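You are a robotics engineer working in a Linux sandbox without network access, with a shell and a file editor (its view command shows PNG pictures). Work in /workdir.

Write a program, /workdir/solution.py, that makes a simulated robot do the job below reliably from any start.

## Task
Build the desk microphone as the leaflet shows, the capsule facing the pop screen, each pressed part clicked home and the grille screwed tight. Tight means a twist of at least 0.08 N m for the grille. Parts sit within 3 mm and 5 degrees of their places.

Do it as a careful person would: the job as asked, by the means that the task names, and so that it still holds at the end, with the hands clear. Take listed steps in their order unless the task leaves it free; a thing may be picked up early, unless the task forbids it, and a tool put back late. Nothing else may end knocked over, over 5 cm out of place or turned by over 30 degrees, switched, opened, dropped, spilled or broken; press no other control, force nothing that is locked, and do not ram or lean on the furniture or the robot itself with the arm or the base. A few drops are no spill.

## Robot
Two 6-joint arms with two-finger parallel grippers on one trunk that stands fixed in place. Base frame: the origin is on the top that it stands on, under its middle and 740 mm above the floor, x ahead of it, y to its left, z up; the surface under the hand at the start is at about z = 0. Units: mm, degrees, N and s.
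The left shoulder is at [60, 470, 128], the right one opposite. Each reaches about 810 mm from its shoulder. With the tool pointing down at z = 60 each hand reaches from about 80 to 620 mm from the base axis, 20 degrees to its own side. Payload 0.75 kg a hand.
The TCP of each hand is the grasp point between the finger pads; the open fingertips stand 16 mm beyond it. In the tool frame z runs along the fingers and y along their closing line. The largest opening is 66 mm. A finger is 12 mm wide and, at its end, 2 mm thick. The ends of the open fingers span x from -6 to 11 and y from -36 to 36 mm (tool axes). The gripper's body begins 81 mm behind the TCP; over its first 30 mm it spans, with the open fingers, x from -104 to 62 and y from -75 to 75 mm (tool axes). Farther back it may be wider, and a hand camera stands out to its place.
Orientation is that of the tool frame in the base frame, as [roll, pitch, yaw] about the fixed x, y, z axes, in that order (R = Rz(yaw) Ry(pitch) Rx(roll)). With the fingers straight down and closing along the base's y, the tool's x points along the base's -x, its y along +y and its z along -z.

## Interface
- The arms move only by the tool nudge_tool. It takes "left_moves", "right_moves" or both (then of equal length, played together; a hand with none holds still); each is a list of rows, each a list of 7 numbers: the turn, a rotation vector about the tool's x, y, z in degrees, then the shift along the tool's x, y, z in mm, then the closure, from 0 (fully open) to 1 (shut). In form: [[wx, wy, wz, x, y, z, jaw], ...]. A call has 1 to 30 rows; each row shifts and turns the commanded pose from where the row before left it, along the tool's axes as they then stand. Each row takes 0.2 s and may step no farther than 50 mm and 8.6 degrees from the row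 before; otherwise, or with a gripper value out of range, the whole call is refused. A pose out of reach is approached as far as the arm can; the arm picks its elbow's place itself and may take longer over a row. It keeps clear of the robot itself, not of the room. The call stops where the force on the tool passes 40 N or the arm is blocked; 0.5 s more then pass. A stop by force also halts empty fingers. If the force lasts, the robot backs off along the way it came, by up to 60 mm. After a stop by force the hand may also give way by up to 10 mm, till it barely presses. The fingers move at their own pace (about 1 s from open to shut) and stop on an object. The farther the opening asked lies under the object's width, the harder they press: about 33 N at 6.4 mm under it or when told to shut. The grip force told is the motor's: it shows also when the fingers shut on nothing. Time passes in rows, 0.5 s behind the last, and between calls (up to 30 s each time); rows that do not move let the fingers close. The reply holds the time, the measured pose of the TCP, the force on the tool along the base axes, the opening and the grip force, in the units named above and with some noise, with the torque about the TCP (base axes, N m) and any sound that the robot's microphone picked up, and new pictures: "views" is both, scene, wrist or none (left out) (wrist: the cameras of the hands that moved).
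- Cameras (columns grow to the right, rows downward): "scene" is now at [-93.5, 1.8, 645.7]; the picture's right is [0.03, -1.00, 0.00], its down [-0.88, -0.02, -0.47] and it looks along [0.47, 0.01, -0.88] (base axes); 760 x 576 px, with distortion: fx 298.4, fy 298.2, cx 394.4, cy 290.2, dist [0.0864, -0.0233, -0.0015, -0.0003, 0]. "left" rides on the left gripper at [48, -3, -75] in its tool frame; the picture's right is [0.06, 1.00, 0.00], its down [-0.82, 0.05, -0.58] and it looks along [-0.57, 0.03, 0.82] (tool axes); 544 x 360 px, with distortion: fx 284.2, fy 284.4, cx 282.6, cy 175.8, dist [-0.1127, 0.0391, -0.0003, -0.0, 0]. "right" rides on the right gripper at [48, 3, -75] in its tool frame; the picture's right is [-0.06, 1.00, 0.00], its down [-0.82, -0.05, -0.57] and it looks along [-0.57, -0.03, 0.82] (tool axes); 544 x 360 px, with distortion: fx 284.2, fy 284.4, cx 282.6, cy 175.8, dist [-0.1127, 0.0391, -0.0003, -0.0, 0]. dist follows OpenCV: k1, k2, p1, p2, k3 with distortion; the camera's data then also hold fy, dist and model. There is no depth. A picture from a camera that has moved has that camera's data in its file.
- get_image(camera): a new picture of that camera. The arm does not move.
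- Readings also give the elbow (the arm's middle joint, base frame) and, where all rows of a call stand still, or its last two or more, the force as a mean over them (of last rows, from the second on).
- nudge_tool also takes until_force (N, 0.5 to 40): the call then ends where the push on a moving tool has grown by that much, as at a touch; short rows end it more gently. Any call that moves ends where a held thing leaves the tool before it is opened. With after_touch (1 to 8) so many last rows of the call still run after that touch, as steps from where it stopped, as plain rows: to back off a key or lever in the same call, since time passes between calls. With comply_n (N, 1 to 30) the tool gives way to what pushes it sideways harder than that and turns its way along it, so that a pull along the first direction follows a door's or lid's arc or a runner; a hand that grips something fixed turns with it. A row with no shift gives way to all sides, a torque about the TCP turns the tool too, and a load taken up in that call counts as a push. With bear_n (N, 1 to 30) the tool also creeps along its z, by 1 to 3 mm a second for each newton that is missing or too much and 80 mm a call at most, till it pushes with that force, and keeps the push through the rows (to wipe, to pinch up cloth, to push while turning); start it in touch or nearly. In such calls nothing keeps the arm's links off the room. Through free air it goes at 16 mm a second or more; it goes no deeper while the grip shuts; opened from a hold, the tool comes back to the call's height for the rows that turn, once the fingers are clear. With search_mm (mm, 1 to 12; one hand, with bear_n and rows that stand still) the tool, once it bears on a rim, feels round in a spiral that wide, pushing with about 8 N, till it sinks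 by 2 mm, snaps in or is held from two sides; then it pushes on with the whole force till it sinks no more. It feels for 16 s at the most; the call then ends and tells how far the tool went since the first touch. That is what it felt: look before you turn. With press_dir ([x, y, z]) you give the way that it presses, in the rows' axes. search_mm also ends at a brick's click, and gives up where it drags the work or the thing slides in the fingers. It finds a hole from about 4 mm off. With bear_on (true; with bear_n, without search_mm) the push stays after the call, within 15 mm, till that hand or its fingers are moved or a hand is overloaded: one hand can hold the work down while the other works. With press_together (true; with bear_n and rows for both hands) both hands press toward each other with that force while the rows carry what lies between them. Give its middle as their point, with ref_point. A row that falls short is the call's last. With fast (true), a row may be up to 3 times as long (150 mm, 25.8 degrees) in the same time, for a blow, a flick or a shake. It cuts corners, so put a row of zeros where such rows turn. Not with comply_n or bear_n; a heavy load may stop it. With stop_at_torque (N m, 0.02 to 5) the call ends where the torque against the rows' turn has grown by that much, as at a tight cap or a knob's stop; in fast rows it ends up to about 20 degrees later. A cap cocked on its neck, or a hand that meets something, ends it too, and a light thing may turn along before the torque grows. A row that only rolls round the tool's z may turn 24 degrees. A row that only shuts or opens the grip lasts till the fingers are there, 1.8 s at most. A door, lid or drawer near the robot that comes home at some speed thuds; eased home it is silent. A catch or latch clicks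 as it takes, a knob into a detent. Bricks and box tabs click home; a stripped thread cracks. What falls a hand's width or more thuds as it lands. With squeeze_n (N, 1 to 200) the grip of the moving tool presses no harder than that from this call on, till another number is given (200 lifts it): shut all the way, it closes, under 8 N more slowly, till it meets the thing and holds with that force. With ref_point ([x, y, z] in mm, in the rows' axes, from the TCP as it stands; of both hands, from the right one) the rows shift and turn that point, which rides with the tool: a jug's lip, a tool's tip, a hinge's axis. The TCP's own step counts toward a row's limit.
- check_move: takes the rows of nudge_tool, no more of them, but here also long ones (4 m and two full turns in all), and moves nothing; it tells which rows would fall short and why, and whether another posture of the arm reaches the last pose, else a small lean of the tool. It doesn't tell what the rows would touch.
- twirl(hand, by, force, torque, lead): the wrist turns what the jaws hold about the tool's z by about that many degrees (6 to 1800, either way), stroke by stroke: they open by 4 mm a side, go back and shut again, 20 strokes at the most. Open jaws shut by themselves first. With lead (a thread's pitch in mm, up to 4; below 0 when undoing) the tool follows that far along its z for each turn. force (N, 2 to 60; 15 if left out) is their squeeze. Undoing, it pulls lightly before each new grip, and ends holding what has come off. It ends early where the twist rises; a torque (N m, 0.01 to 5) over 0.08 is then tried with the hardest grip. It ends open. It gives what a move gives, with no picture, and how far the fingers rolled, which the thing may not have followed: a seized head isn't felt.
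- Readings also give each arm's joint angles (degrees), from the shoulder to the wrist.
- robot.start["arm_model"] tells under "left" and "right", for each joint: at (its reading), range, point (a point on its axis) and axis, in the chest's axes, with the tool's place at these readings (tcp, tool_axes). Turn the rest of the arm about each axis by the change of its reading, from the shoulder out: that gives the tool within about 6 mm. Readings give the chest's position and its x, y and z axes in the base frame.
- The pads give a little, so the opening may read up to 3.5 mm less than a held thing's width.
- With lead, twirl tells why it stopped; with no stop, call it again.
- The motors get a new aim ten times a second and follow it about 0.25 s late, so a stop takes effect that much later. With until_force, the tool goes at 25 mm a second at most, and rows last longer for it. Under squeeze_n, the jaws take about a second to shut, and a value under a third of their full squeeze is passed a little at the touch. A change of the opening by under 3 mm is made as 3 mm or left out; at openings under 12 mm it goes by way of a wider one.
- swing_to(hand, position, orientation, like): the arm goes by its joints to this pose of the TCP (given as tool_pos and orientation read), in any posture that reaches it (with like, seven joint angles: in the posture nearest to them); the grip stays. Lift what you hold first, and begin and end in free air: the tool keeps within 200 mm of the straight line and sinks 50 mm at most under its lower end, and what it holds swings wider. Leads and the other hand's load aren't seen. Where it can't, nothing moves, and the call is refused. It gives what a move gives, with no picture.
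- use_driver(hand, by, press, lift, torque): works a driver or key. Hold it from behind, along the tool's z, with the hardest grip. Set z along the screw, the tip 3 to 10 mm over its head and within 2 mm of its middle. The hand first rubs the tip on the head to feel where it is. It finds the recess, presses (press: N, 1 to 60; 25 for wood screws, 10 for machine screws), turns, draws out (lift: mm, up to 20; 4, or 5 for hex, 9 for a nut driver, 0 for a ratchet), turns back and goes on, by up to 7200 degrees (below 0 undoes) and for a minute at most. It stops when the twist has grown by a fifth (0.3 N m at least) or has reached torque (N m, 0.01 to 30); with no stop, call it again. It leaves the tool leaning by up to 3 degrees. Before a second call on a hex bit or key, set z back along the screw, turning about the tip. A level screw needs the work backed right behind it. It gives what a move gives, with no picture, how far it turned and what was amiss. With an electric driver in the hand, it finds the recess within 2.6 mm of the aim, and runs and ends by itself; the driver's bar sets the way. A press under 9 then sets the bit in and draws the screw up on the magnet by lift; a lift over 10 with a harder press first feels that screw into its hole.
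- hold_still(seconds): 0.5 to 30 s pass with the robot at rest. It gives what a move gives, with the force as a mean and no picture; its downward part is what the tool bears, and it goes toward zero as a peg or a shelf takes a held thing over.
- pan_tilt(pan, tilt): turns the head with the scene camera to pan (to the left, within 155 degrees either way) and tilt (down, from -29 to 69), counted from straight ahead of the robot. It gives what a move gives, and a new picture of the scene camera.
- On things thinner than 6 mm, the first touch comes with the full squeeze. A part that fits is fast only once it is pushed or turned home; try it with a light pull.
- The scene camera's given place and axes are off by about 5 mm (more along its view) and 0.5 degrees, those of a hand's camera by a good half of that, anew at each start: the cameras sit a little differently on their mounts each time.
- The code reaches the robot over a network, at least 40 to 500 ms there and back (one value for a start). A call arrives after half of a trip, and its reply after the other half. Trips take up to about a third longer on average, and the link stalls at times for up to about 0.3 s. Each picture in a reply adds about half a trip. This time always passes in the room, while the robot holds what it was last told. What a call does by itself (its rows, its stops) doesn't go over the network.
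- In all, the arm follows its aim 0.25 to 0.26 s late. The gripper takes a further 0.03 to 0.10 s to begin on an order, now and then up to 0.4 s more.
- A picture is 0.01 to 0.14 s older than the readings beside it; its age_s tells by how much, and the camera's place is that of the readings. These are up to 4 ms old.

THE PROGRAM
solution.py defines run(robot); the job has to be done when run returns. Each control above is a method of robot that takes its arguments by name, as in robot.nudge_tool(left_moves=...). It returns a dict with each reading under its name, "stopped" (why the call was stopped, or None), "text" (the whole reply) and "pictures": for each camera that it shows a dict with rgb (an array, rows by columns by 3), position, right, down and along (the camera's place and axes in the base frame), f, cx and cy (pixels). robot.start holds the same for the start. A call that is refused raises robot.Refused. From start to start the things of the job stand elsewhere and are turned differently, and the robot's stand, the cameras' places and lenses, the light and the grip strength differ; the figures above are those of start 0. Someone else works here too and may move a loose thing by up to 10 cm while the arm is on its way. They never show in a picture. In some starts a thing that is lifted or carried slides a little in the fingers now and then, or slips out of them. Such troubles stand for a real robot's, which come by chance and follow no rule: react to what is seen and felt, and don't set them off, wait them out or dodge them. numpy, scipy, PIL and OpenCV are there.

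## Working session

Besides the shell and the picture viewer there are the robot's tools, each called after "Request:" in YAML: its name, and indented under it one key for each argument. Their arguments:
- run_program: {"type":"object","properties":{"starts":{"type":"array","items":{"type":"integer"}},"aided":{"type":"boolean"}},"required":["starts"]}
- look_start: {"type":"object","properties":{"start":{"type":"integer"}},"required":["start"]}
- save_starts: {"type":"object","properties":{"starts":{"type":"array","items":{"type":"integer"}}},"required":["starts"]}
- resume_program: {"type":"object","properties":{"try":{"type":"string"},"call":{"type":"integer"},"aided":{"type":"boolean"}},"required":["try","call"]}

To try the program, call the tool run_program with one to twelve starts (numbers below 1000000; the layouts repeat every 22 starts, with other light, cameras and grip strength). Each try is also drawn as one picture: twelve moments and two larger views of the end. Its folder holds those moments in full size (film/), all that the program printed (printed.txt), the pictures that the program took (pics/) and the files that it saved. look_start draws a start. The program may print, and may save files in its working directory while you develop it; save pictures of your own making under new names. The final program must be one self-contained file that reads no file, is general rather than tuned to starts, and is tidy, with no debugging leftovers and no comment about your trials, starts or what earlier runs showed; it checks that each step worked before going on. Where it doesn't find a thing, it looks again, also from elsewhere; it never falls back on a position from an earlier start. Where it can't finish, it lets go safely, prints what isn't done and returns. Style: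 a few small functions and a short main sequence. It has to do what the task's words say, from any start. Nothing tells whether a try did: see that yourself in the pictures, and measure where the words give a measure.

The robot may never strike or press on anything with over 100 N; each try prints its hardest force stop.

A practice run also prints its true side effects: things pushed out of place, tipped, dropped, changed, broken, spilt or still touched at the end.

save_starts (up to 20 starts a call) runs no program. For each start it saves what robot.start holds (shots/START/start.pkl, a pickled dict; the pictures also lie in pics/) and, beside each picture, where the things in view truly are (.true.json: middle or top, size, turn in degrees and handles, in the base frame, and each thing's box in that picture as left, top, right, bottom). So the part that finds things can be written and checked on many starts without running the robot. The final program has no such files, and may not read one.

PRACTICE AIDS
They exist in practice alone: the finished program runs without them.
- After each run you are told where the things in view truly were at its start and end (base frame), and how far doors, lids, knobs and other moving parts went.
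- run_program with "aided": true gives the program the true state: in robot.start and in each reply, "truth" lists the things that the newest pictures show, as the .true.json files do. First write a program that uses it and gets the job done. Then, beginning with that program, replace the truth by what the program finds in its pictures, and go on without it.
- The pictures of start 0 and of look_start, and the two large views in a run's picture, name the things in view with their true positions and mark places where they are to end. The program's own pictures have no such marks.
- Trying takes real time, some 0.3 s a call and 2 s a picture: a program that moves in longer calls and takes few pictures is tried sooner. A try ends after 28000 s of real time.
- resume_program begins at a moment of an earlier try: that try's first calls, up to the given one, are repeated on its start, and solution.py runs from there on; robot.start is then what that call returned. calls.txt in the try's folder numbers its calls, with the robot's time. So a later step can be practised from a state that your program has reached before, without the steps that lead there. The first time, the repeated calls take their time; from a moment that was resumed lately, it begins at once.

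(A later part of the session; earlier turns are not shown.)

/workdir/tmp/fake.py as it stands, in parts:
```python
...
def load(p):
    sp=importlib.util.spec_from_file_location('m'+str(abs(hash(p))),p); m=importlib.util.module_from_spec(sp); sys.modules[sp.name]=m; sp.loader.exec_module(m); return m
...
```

Request:
run_program:
  starts: [153,154,155,156,157,158,159,160,161,162]
  aided: false

```text
start 153: the program ran to its end; ended at 1443 s after 695 calls; force stops 0; side effects: none; picture: runs/047_start153/film.png
truly, at the start (base frame, mm): microphone foot middle [119.0, -36.0, 37.0], turned 86.0 degrees; stem tube middle [14.0, 166.0, 15.0], turned -118.0 degrees; rubber damper middle [165.0, 275.0, 6.0], turned -167.0 degrees; brass band middle [252.0, -10.0, 5.0], turned 105.0 degrees; body sleeve middle [6.0, 240.0, 32.0], turned 95.0 degrees; gain knob middle [288.0, -111.0, 9.0], turned 18.0 degrees; bottom cup middle [177.0, 183.0, 13.0], turned -97.0 degrees; circuit board middle [194.0, -221.0, 37.0], turned -124.0 degrees; capsule deck middle [-39.0, -104.0, 12.0], turned -35.0 degrees; capsule middle [230.0, -99.0, 6.0], turned 29.0 degrees; grille middle [26.0, -269.0, 25.0], turned 87.0 degrees; pop screen middle [136.0, -308.0, 109.0], turned -124.0 degrees; microphone leaflet middle [431.0, 81.0, 133.0], turned -86.0 degrees; parts rack middle [164.0, -267.0, 10.0], turned -124.0 degrees
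truly, at the end (base frame, mm): microphone foot middle [120.0, -36.0, 37.0], turned 86.0 degrees; brass band middle [122.0, -1.0, 73.0], turned 99.0 degrees; body sleeve middle [122.0, -2.0, 110.0], turned 129.0 degrees; gain knob middle [151.0, -50.0, 29.0], turned 13.0 degrees; capsule deck middle [122.0, -1.0, 147.0], turned -94.0 degrees; grille middle [122.0, -1.0, 184.0], turned -59.0 degrees; pop screen middle [116.0, -96.0, 122.0], turned 86.0 degrees; parts rack middle [164.0, -267.0, 10.0], turned -124.0 degrees
Trying again: the bottom cup slipped out of the fingers.

start 154: the program ran to its end; ended at 1319 s after 761 calls; force stops 0; side effects: none; picture: runs/047_start154/film.png
truly, at the start (base frame, mm): microphone foot middle [213.0, 25.0, 37.0], turned 124.0 degrees; stem tube middle [50.0, 201.0, 15.0], turned 50.0 degrees; rubber damper middle [171.0, 181.0, 6.0], turned -154.0 degrees; brass band middle [111.0, 306.0, 5.0], turned 46.0 degrees; body sleeve middle [353.0, 255.0, 32.0], turned 2.0 degrees; gain knob middle [26.0, -187.0, 9.0], turned 173.0 degrees; bottom cup middle [251.0, 260.0, 13.0], turned 110.0 degrees; circuit board middle [310.0, -151.0, 37.0], turned -97.0 degrees; capsule deck middle [174.0, -265.0, 12.0], turned 108.0 degrees; capsule middle [77.0, -132.0, 6.0], turned -169.0 degrees; grille middle [380.0, -359.0, 25.0], turned 118.0 degrees; pop screen middle [297.0, -255.0, 109.0], turned -97.0 degrees; parts rack middle [304.0, -206.0, 10.0], turned -97.0 degrees; microphone leaflet middle [483.0, -55.0, 133.0], turned -83.0 degrees
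truly, at the end (base frame, mm): microphone foot middle [213.0, 25.0, 37.0], turned 124.0 degrees; brass band middle [194.0, 54.0, 73.0], turned 23.0 degrees; body sleeve middle [194.0, 53.0, 110.0], turned -32.0 degrees; gain knob middle [247.0, 33.0, 29.0], turned -157.0 degrees; bottom cup middle [194.0, 54.0, 73.0], turned 124.0 degrees; capsule deck middle [194.0, 54.0, 147.0], turned 123.0 degrees; grille middle [194.0, 54.0, 184.0], turned -9.0 degrees; pop screen middle [247.0, -25.0, 122.0], turned 124.0 degrees; parts rack middle [304.0, -206.0, 10.0], turned -97.0 degrees
Trying again: the brass band slipped out of the fingers.
Trying again: the capsule deck slipped out of the fingers.

start 155: the program ran to its end; ended at 1785 s after 943 calls; force stops 0; side effects: none; picture: runs/047_start155/film.png
truly, at the start (base frame, mm): microphone foot middle [212.0, 55.0, 37.0], turned 43.0 degrees; stem tube middle [298.0, 278.0, 15.0], turned 143.0 degrees; rubber damper middle [135.0, 333.0, 6.0], turned 132.0 degrees; brass band middle [194.0, 214.0, 5.0], turned 45.0 degrees; body sleeve middle [4.0, 144.0, 32.0], turned 9.0 degrees; gain knob middle [-8.0, -228.0, 9.0], turned -128.0 degrees; bottom cup middle [106.0, 224.0, 13.0], turned 67.0 degrees; circuit board middle [320.0, -236.0, 37.0], turned -114.0 degrees; capsule deck middle [340.0, -131.0, 12.0], turned -20.0 degrees; capsule middle [66.0, -120.0, 6.0], turned -60.0 degrees; grille middle [162.0, -178.0, 25.0], turned 78.0 degrees; pop screen middle [279.0, -332.0, 109.0], turned -114.0 degrees; parts rack middle [299.0, -287.0, 10.0], turned -114.0 degrees; microphone leaflet middle [506.0, 80.0, 133.0], turned -91.0 degrees
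truly, at the end (base frame, mm): microphone foot middle [212.0, 55.0, 37.0], turned 43.0 degrees; stem tube middle [238.0, 78.0, 33.0], turned 127.0 degrees; brass band middle [238.0, 78.0, 73.0], turned 40.0 degrees; body sleeve middle [237.0, 78.0, 110.0], turned 19.0 degrees; capsule deck middle [237.0, 79.0, 147.0], turned 43.0 degrees; grille middle [237.0, 79.0, 184.0], turned 59.0 degrees; pop screen middle [168.0, 14.0, 122.0], turned 43.0 degrees; parts rack middle [299.0, -287.0, 10.0], turned -113.0 degrees
Trying again: the stem tube is not where it was.

start 156: the program ran to its end; ended at 1305 s after 708 calls; force stops 0; side effects: none; picture: runs/047_start156/film.png
truly, at the start (base frame, mm): microphone foot middle [223.0, -44.0, 37.0], turned -64.0 degrees; stem tube middle [131.0, 208.0, 15.0], turned -135.0 degrees; rubber damper middle [66.0, 215.0, 6.0], turned 34.0 degrees; brass band middle [148.0, 142.0, 5.0], turned 110.0 degrees; body sleeve middle [240.0, 150.0, 32.0], turned 99.0 degrees; gain knob middle [91.0, -71.0, 9.0], turned 125.0 degrees; bottom cup middle [83.0, 338.0, 13.0], turned 100.0 degrees; circuit board middle [191.0, -277.0, 37.0], turned -60.0 degrees; capsule deck middle [77.0, -172.0, 12.0], turned 61.0 degrees; capsule middle [202.0, -203.0, 6.0], turned 142.0 degrees; grille middle [419.0, -271.0, 25.0], turned 66.0 degrees; pop screen middle [245.0, -368.0, 109.0], turned -60.0 degrees; microphone leaflet middle [510.0, 9.0, 133.0], turned -91.0 degrees; parts rack middle [219.0, -325.0, 10.0], turned -60.0 degrees
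truly, at the end (base frame, mm): microphone foot middle [223.0, -44.0, 37.0], turned -64.0 degrees; stem tube middle [238.0, -75.0, 33.0], turned -146.0 degrees; brass band middle [239.0, -75.0, 73.0], turned 96.0 degrees; body sleeve middle [238.0, -75.0, 110.0], turned 89.0 degrees; gain knob middle [189.0, -47.0, 29.0], turned 149.0 degrees; bottom cup middle [239.0, -75.0, 73.0], turned -64.0 degrees; circuit board middle [239.0, -75.0, 109.0], turned -66.0 degrees; capsule deck middle [239.0, -75.0, 147.0], turned 115.0 degrees; capsule middle [239.0, -75.0, 174.0], turned -64.0 degrees; grille middle [239.0, -75.0, 184.0], turned -63.0 degrees; pop screen middle [197.0, 10.0, 122.0], turned 116.0 degrees; parts rack middle [219.0, -325.0, 10.0], turned -60.0 degrees
Trying again: the capsule is not where it was.

start 157: the program ran to its end; ended at 1532 s after 783 calls; force stops 0; side effects: none; picture: runs/047_start157/film.png
truly, at the start (base frame, mm): microphone foot middle [175.0, -56.0, 37.0], turned -96.0 degrees; stem tube middle [50.0, 319.0, 15.0], turned -58.0 degrees; rubber damper middle [30.0, 163.0, 6.0], turned 54.0 degrees; brass band middle [134.0, 247.0, 5.0], turned 54.0 degrees; body sleeve middle [294.0, 97.0, 32.0], turned 169.0 degrees; gain knob middle [-6.0, -308.0, 9.0], turned -125.0 degrees; bottom cup middle [139.0, 106.0, 13.0], turned -172.0 degrees; circuit board middle [242.0, -234.0, 37.0], turned -107.0 degrees; capsule deck middle [305.0, -82.0, 12.0], turned 154.0 degrees; capsule middle [3.0, -119.0, 6.0], turned 173.0 degrees; grille middle [62.0, -245.0, 25.0], turned 12.0 degrees; pop screen middle [212.0, -335.0, 109.0], turned -107.0 degrees; microphone leaflet middle [480.0, 25.0, 133.0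], turned -88.0 degrees; parts rack middle [226.0, -287.0, 10.0], turned -107.0 degrees
truly, at the end (base frame, mm): microphone foot middle [175.0, -56.0, 37.0], turned -96.0 degrees; stem tube middle [171.0, -91.0, 33.0], turned -145.0 degrees; brass band middle [172.0, -91.0, 73.0], turned 25.0 degrees; body sleeve middle [172.0, -91.0, 110.0], turned 146.0 degrees; gain knob middle [144.0, -41.0, 29.0], turned -108.0 degrees; bottom cup middle [171.0, -91.0, 73.0], turned -98.0 degrees; capsule deck middle [171.0, -91.0, 147.0], turned 84.0 degrees; capsule middle [171.0, -91.0, 174.0], turned 84.0 degrees; grille middle [171.0, -91.0, 184.0], turned -168.0 degrees; pop screen middle [181.0, 4.0, 122.0], turned -96.0 degrees; parts rack middle [226.0, -287.0, 10.0], turned -107.0 degrees

start 158: the program ran to its end; ended at 1375 s after 791 calls; force stops 0; side effects: none; picture: runs/047_start158/film.png
truly, at the start (base frame, mm): microphone foot middle [106.0, 122.0, 37.0], turned -1.0 degrees; stem tube middle [221.0, 268.0, 15.0], turned -178.0 degrees; rubber damper middle [304.0, 300.0, 6.0], turned 95.0 degrees; brass band middle [25.0, 248.0, 5.0], turned 110.0 degrees; body sleeve middle [289.0, 134.0, 32.0], turned 129.0 degrees; gain knob middle [-10.0, -103.0, 9.0], turned 162.0 degrees; bottom cup middle [312.0, 53.0, 13.0], turned -164.0 degrees; circuit board middle [210.0, -264.0, 37.0], turned -104.0 degrees; capsule deck middle [63.0, -89.0, 12.0], turned 71.0 degrees; capsule middle [37.0, -266.0, 6.0], turned 54.0 degrees; grille middle [248.0, -173.0, 25.0], turned 105.0 degrees; pop screen middle [185.0, -366.0, 109.0], turned -104.0 degrees; parts rack middle [197.0, -317.0, 10.0], turned -104.0 degrees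; microphone leaflet middle [481.0, 64.0, 133.0], turned -91.0 degrees
truly, at the end (base frame, mm): microphone foot middle [106.0, 121.0, 37.0], turned -1.0 degrees; stem tube middle [142.0, 121.0, 33.0], turned 155.0 degrees; rubber damper middle [141.0, 121.0, 53.0], turned 45.0 degrees; brass band middle [142.0, 120.0, 73.0], turned 124.0 degrees; body sleeve middle [141.0, 120.0, 110.0], turned 101.0 degrees; gain knob middle [94.0, 90.0, 29.0], turned -180.0 degrees; capsule deck middle [141.0, 121.0, 147.0], turned -1.0 degrees; grille middle [141.0, 121.0, 184.0], turned 180.0 degrees; pop screen middle [46.0, 122.0, 122.0], turned -1.0 degrees; parts rack middle [196.0, -317.0, 10.0], turned -103.0 degrees
Trying again: the capsule slipped out of the fingers.

start 159: the program ran to its end; ended at 1505 s after 747 calls; force stops 0; side effects: none; picture: runs/047_start159/film.png
truly, at the start (base frame, mm): microphone foot middle [136.0, -16.0, 37.0], turned -90.0 degrees; stem tube middle [315.0, -156.0, 15.0], turned -103.0 degrees; rubber damper middle [160.0, 233.0, 6.0], turned 119.0 degrees; brass band middle [311.0, 14.0, 5.0], turned 148.0 degrees; body sleeve middle [307.0, 134.0, 32.0], turned 1.0 degrees; gain knob middle [345.0, -249.0, 9.0], turned 95.0 degrees; bottom cup middle [418.0, 223.0, 13.0], turned 6.0 degrees; circuit board middle [269.0, -235.0, 37.0], turned -89.0 degrees; capsule deck middle [236.0, -159.0, 12.0], turned -174.0 degrees; capsule middle [5.0, -117.0, 6.0], turned 130.0 degrees; grille middle [156.0, -264.0, 25.0], turned -115.0 degrees; pop screen middle [270.0, -340.0, 109.0], turned -89.0 degrees; microphone leaflet middle [478.0, -40.0, 133.0], turned -90.0 degrees; parts rack middle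 [270.0, -290.0, 10.0], turned -89.0 degrees
truly, at the end (base frame, mm): microphone foot middle [136.0, -16.0, 37.0], turned -90.0 degrees; brass band middle [136.0, -51.0, 73.0], turned 123.0 degrees; body sleeve middle [136.0, -51.0, 110.0], turned -28.0 degrees; gain knob middle [104.0, -4.0, 29.0], turned 46.0 degrees; bottom cup middle [136.0, -51.0, 73.0], turned -89.0 degrees; circuit board middle [136.0, -51.0, 109.0], turned -89.0 degrees; capsule deck middle [136.0, -51.0, 147.0], turned -89.0 degrees; capsule middle [136.0, -51.0, 174.0], turned -89.0 degrees; grille middle [136.0, -51.0, 184.0], turned -59.0 degrees; pop screen middle [136.0, 44.0, 122.0], turned 90.0 degrees; parts rack middle [270.0, -290.0, 10.0], turned -89.0 degrees

start 160: the program ran to its end; ended at 1582 s after 704 calls; force stops 0; side effects: none; picture: runs/047_start160/film.png
truly, at the start (base frame, mm): microphone foot middle [157.0, 103.0, 37.0], turned -166.0 degrees; stem tube middle [132.0, -22.0, 15.0], turned -78.0 degrees; rubber damper middle [213.0, -271.0, 6.0], turned -122.0 degrees; brass band middle [207.0, -110.0, 5.0], turned 173.0 degrees; body sleeve middle [-38.0, -116.0, 32.0], turned -166.0 degrees; gain knob middle [282.0, 287.0, 9.0], turned -132.0 degrees; bottom cup middle [333.0, -145.0, 13.0], turned 169.0 degrees; circuit board middle [-3.0, 188.0, 37.0], turned 98.0 degrees; capsule deck middle [-7.0, 105.0, 12.0], turned -89.0 degrees; capsule middle [256.0, 408.0, 6.0], turned 20.0 degrees; grille middle [163.0, 327.0, 25.0], turned -179.0 degrees; pop screen middle [-17.0, 292.0, 109.0], turned 98.0 degrees
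truly, at the end (base frame, mm): microphone foot middle [157.0, 103.0, 37.0], turned -166.0 degrees; stem tube middle [123.0, 95.0, 33.0], turned -73.0 degrees; rubber damper middle [123.0, 94.0, 53.0], turned -121.0 degrees; brass band middle [123.0, 95.0, 73.0], turned -176.0 degrees; body sleeve middle [124.0, 95.0, 110.0], turned 168.0 degrees; gain knob middle [161.0, 137.0, 29.0], turned 169.0 degrees; capsule deck middle [123.0, 95.0, 147.0], turned -166.0 degrees; grille middle [123.0, 95.0, 184.0], turned 16.0 degrees; pop screen middle [215.0, 118.0, 122.0], turned -166.0 degrees
Trying again: the body sleeve is not where it was.

start 161: the program ran to its end; ended at 1480 s after 773 calls; force stops 0; side effects: none; picture: runs/047_start161/film.png
truly, at the start (base frame, mm): microphone foot middle [154.0, -7.0, 37.0], turned 77.0 degrees; stem tube middle [178.0, 152.0, 15.0], turned -5.0 degrees; rubber damper middle [336.0, 63.0, 6.0], turned -43.0 degrees; brass band middle [175.0, 291.0, 5.0], turned -104.0 degrees; body sleeve middle [300.0, 216.0, 32.0], turned -3.0 degrees; gain knob middle [262.0, 26.0, 9.0], turned 156.0 degrees; bottom cup middle [27.0, 165.0, 13.0], turned -30.0 degrees; circuit board middle [261.0, -187.0, 37.0], turned -91.0 degrees; capsule deck middle [163.0, -162.0, 12.0], turned 51.0 degrees; capsule middle [78.0, -305.0, 6.0], turned -169.0 degrees; grille middle [-24.0, -106.0, 25.0], turned 66.0 degrees; pop screen middle [258.0, -292.0, 109.0], turned -91.0 degrees; microphone leaflet middle [495.0, 11.0, 133.0], turned -88.0 degrees; parts rack middle [259.0, -242.0, 10.0], turned -91.0 degrees
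truly, at the end (base frame, mm): microphone foot middle [154.0, -7.0, 37.0], turned 77.0 degrees; stem tube middle [162.0, 26.0, 33.0], turned -16.0 degrees; brass band middle [162.0, 26.0, 73.0], turned -126.0 degrees; body sleeve middle [162.0, 27.0, 110.0], turned -24.0 degrees; gain knob middle [182.0, -26.0, 29.0], turned 137.0 degrees; capsule deck middle [162.0, 27.0, 147.0], turned 76.0 degrees; grille middle [162.0, 27.0, 184.0], turned -26.0 degrees; pop screen middle [140.0, -66.0, 122.0], turned -103.0 degrees; parts rack middle [259.0, -242.0, 10.0], turned -91.0 degrees

start 162: the program ran to its end; ended at 1417 s after 695 calls; force stops 0; side effects: none; picture: runs/047_start162/film.png
truly, at the start (base frame, mm): microphone foot middle [117.0, 129.0, 37.0], turned 8.0 degrees; stem tube middle [261.0, 130.0, 15.0], turned 100.0 degrees; rubber damper middle [-24.0, 243.0, 6.0], turned -54.0 degrees; brass band middle [90.0, 335.0, 5.0], turned 152.0 degrees; body sleeve middle [172.0, -13.0, 32.0], turned 25.0 degrees; gain knob middle [-26.0, -321.0, 9.0], turned 171.0 degrees; bottom cup middle [210.0, 365.0, 13.0], turned -121.0 degrees; circuit board middle [110.0, -114.0, 37.0], turned -103.0 degrees; capsule deck middle [-19.0, -114.0, 12.0], turned -116.0 degrees; capsule middle [248.0, -103.0, 6.0], turned -5.0 degrees; grille middle [146.0, -329.0, 25.0], turned -118.0 degrees; pop screen middle [86.0, -216.0, 109.0], turned -103.0 degrees
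truly, at the end (base frame, mm): microphone foot middle [117.0, 129.0, 37.0], turned 8.0 degrees; brass band middle [152.0, 134.0, 73.0], turned 154.0 degrees; body sleeve middle [152.0, 133.0, 110.0], turned 14.0 degrees; gain knob middle [109.0, 95.0, 29.0], turned 116.0 degrees; capsule deck middle [152.0, 133.0, 147.0], turned 8.0 degrees; grille middle [152.0, 133.0, 184.0], turned -35.0 degrees; pop screen middle [58.0, 121.0, 122.0], turned 8.0 degrees
```

View /workdir/runs/047_start155/film.png

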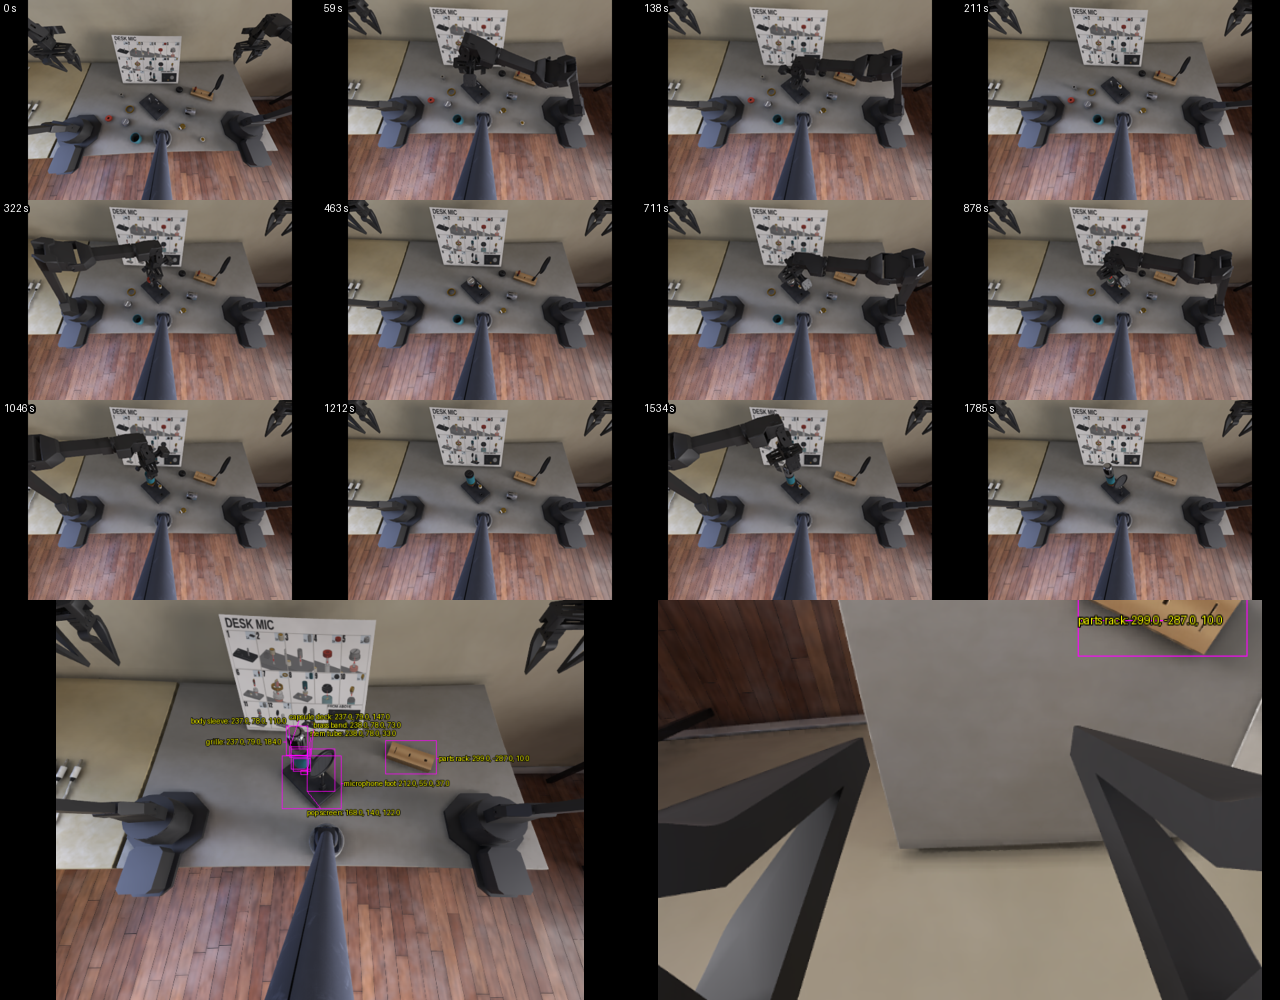

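View /workdir/runs/047_start158/film.png

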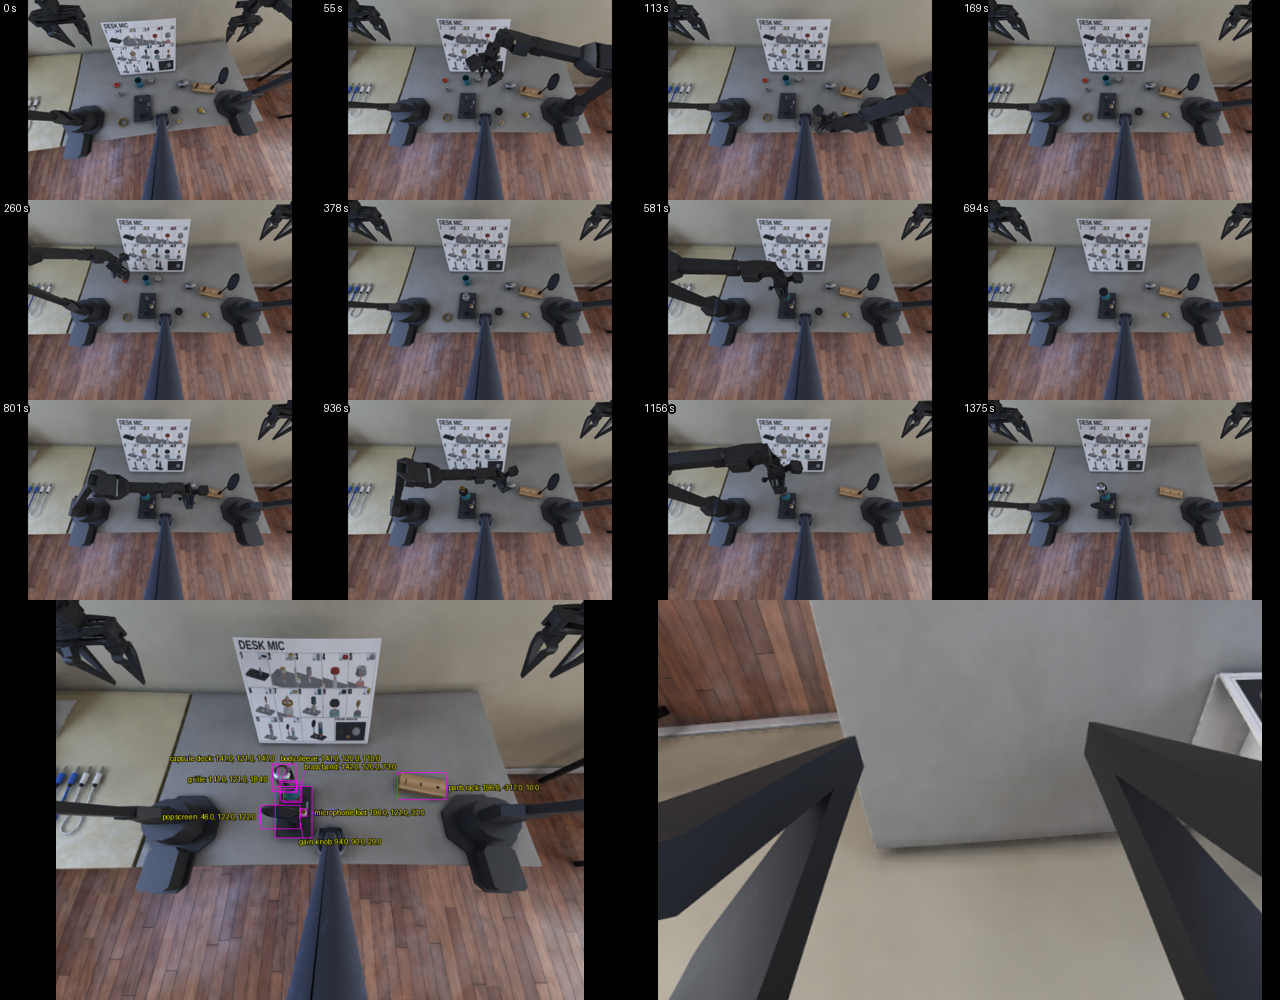

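View /workdir/runs/047_start153/film.png

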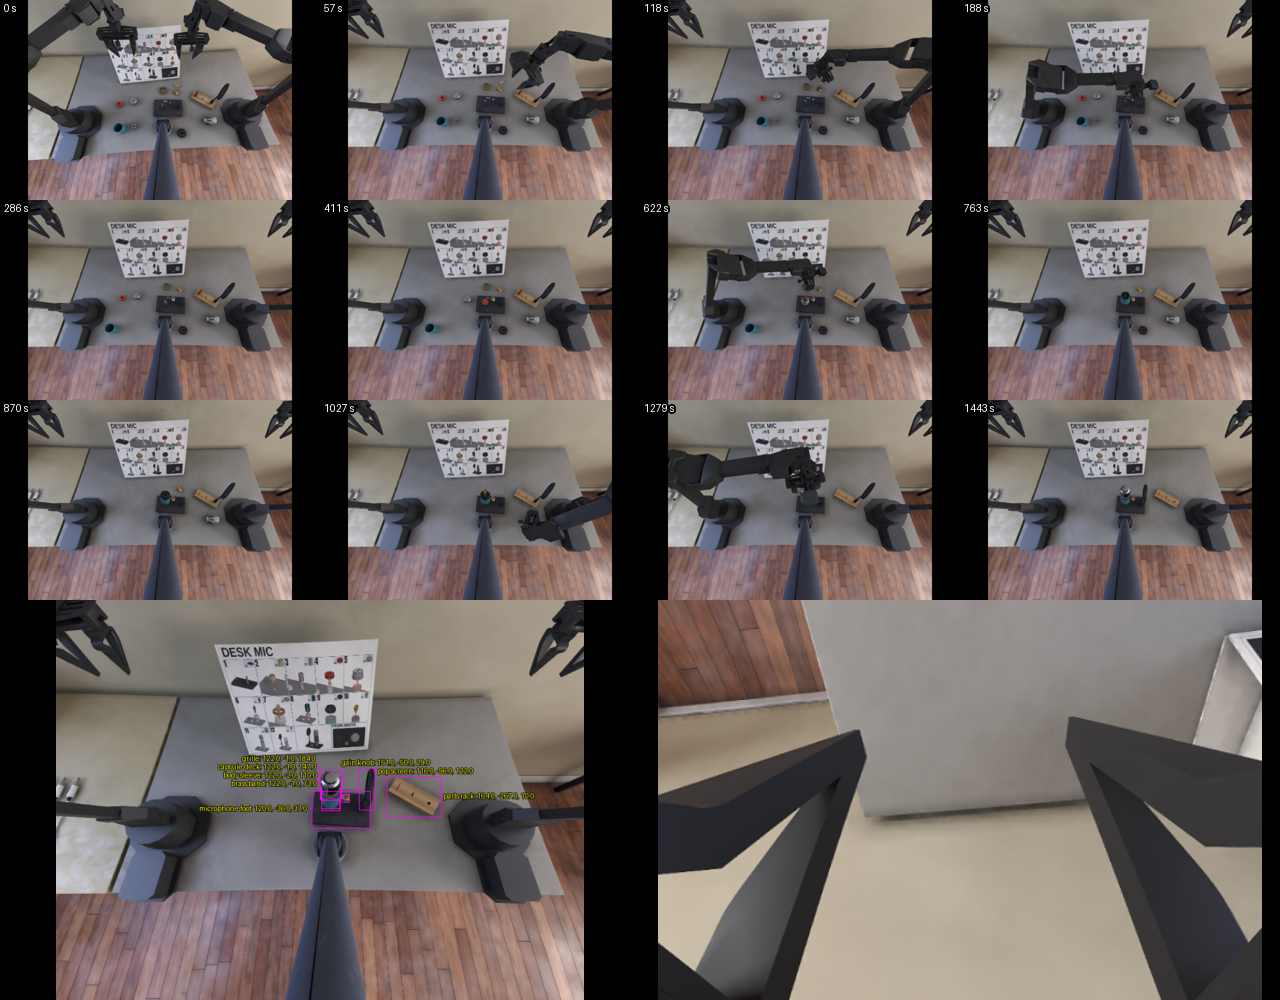

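```bash
cd /workdir; cmp solution.py runs/047_start162/solution.py && echo same; for s in 153 154 155 156 157 158 159 160 161 162; do echo $s twirls $(grep -c twirl runs/047_start$s/calls.txt) pics $(ls runs/047_start$s/pics/*.png | wc -l) $(cat runs/047_start$s/printed.txt | tr '\n' ' '); done; ls runs/047_start155/pics | tail -20; ls runs/047_start155/film
```

```text
same
153 twirls 14 pics 111 Trying again: the bottom cup slipped out of the fingers.
154 twirls 13 pics 112 Trying again: the brass band slipped out of the fingers. Trying again: the capsule deck slipped out of the fingers.
155 twirls 13 pics 132 Trying again: the stem tube is not where it was.
156 twirls 13 pics 108 Trying again: the capsule is not where it was.
157 twirls 13 pics 118
158 twirls 13 pics 118 Trying again: the capsule slipped out of the fingers.
159 twirls 14 pics 111
160 twirls 14 pics 118 Trying again: the body sleeve is not where it was.
161 twirls 14 pics 115
162 twirls 13 pics 117
949_left.json
949_left.png
953_scene.json
953_scene.png
957_right.json
957_right.png
962_right.json
962_right.png
967_right.json
967_right.png
969_right.json
969_right.png
972_right.json
972_right.png
975_right.json
975_right.png
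991_right.json
991_right.png
996_right.json
996_right.png
00_0s.png
01_59s.png
02_138s.png
03_211s.png
04_322s.png
05_463s.png
06_711s.png
07_878s.png
08_1046s.png
09_1212s.png
10_1534s.png
11_1785s.png
```

```bash
cd /workdir; cat > tmp/mont47.py <<'E'
import glob, json, os, cv2, numpy as np
foot={153:(120,-36,86),154:(213,25,124),155:(212,55,43),156:(223,-44,-64),157:(175,-56,-96),158:(106,121,-1),159:(136,-16,-90),160:(157,103,-166),161:(154,-7,77),162:(117,129,8)}
rows=[]
for s,(x,y,a) in foot.items():
    d=f'runs/047_start{s}'
    calls=[l.split() for l in open(d+'/calls.txt')]
    fs=sorted(glob.glob(d+'/pics/*_scene.png'), key=lambda f:int(os.path.basename(f).split('_')[0]))
    u=np.array([np.cos(np.radians(a)),np.sin(np.radians(a)),0]); P=np.array([x,y,0])+35*u
    tiles=[]
    for f in fs[-6:]:
        j=json.load(open(f[:-3]+'json')); j=j.get('camera',j) if isinstance(j.get('camera'),dict) else j
        R=np.array([j['right'],j['down'],j['along']]); 
        def pr(p):
            c=R@(p-np.array(j['position'])); return np.array([j['cx'],j['cy']])+j['f']*c[:2]/c[2]
        c=pr(P+[0,0,130]); im=cv2.imread(f); h=45
        t=cv2.getRectSubPix(im,(2*h,2*h),tuple(map(float,c))); t=cv2.resize(t,(150,150),interpolation=cv2.INTER_CUBIC)
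        cv2.putText(t,f"{s} {os.path.basename(f).split('_')[0]}",(2,12),0,.4,(0,255,255),1); tiles.append(t)
    rows.append(np.hstack(tiles))
cv2.imwrite('tmp/mont47.png',np.hstack([np.vstack(rows[:5]),np.vstack(rows[5:])]))
E
python tmp/mont47.py
```

```text
(no output)
```

View /workdir/tmp/mont47.png

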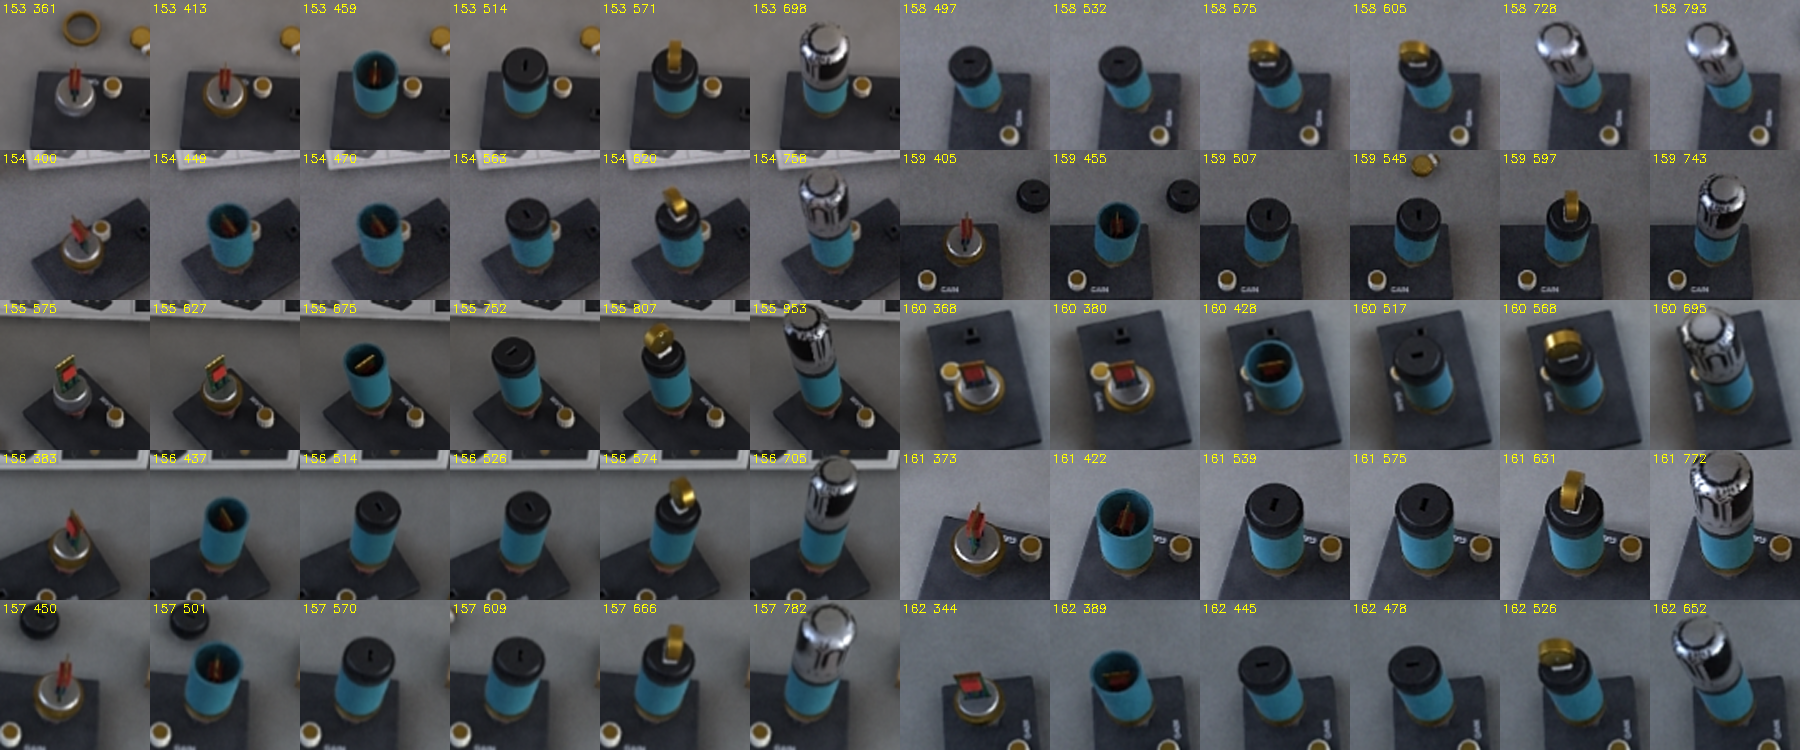

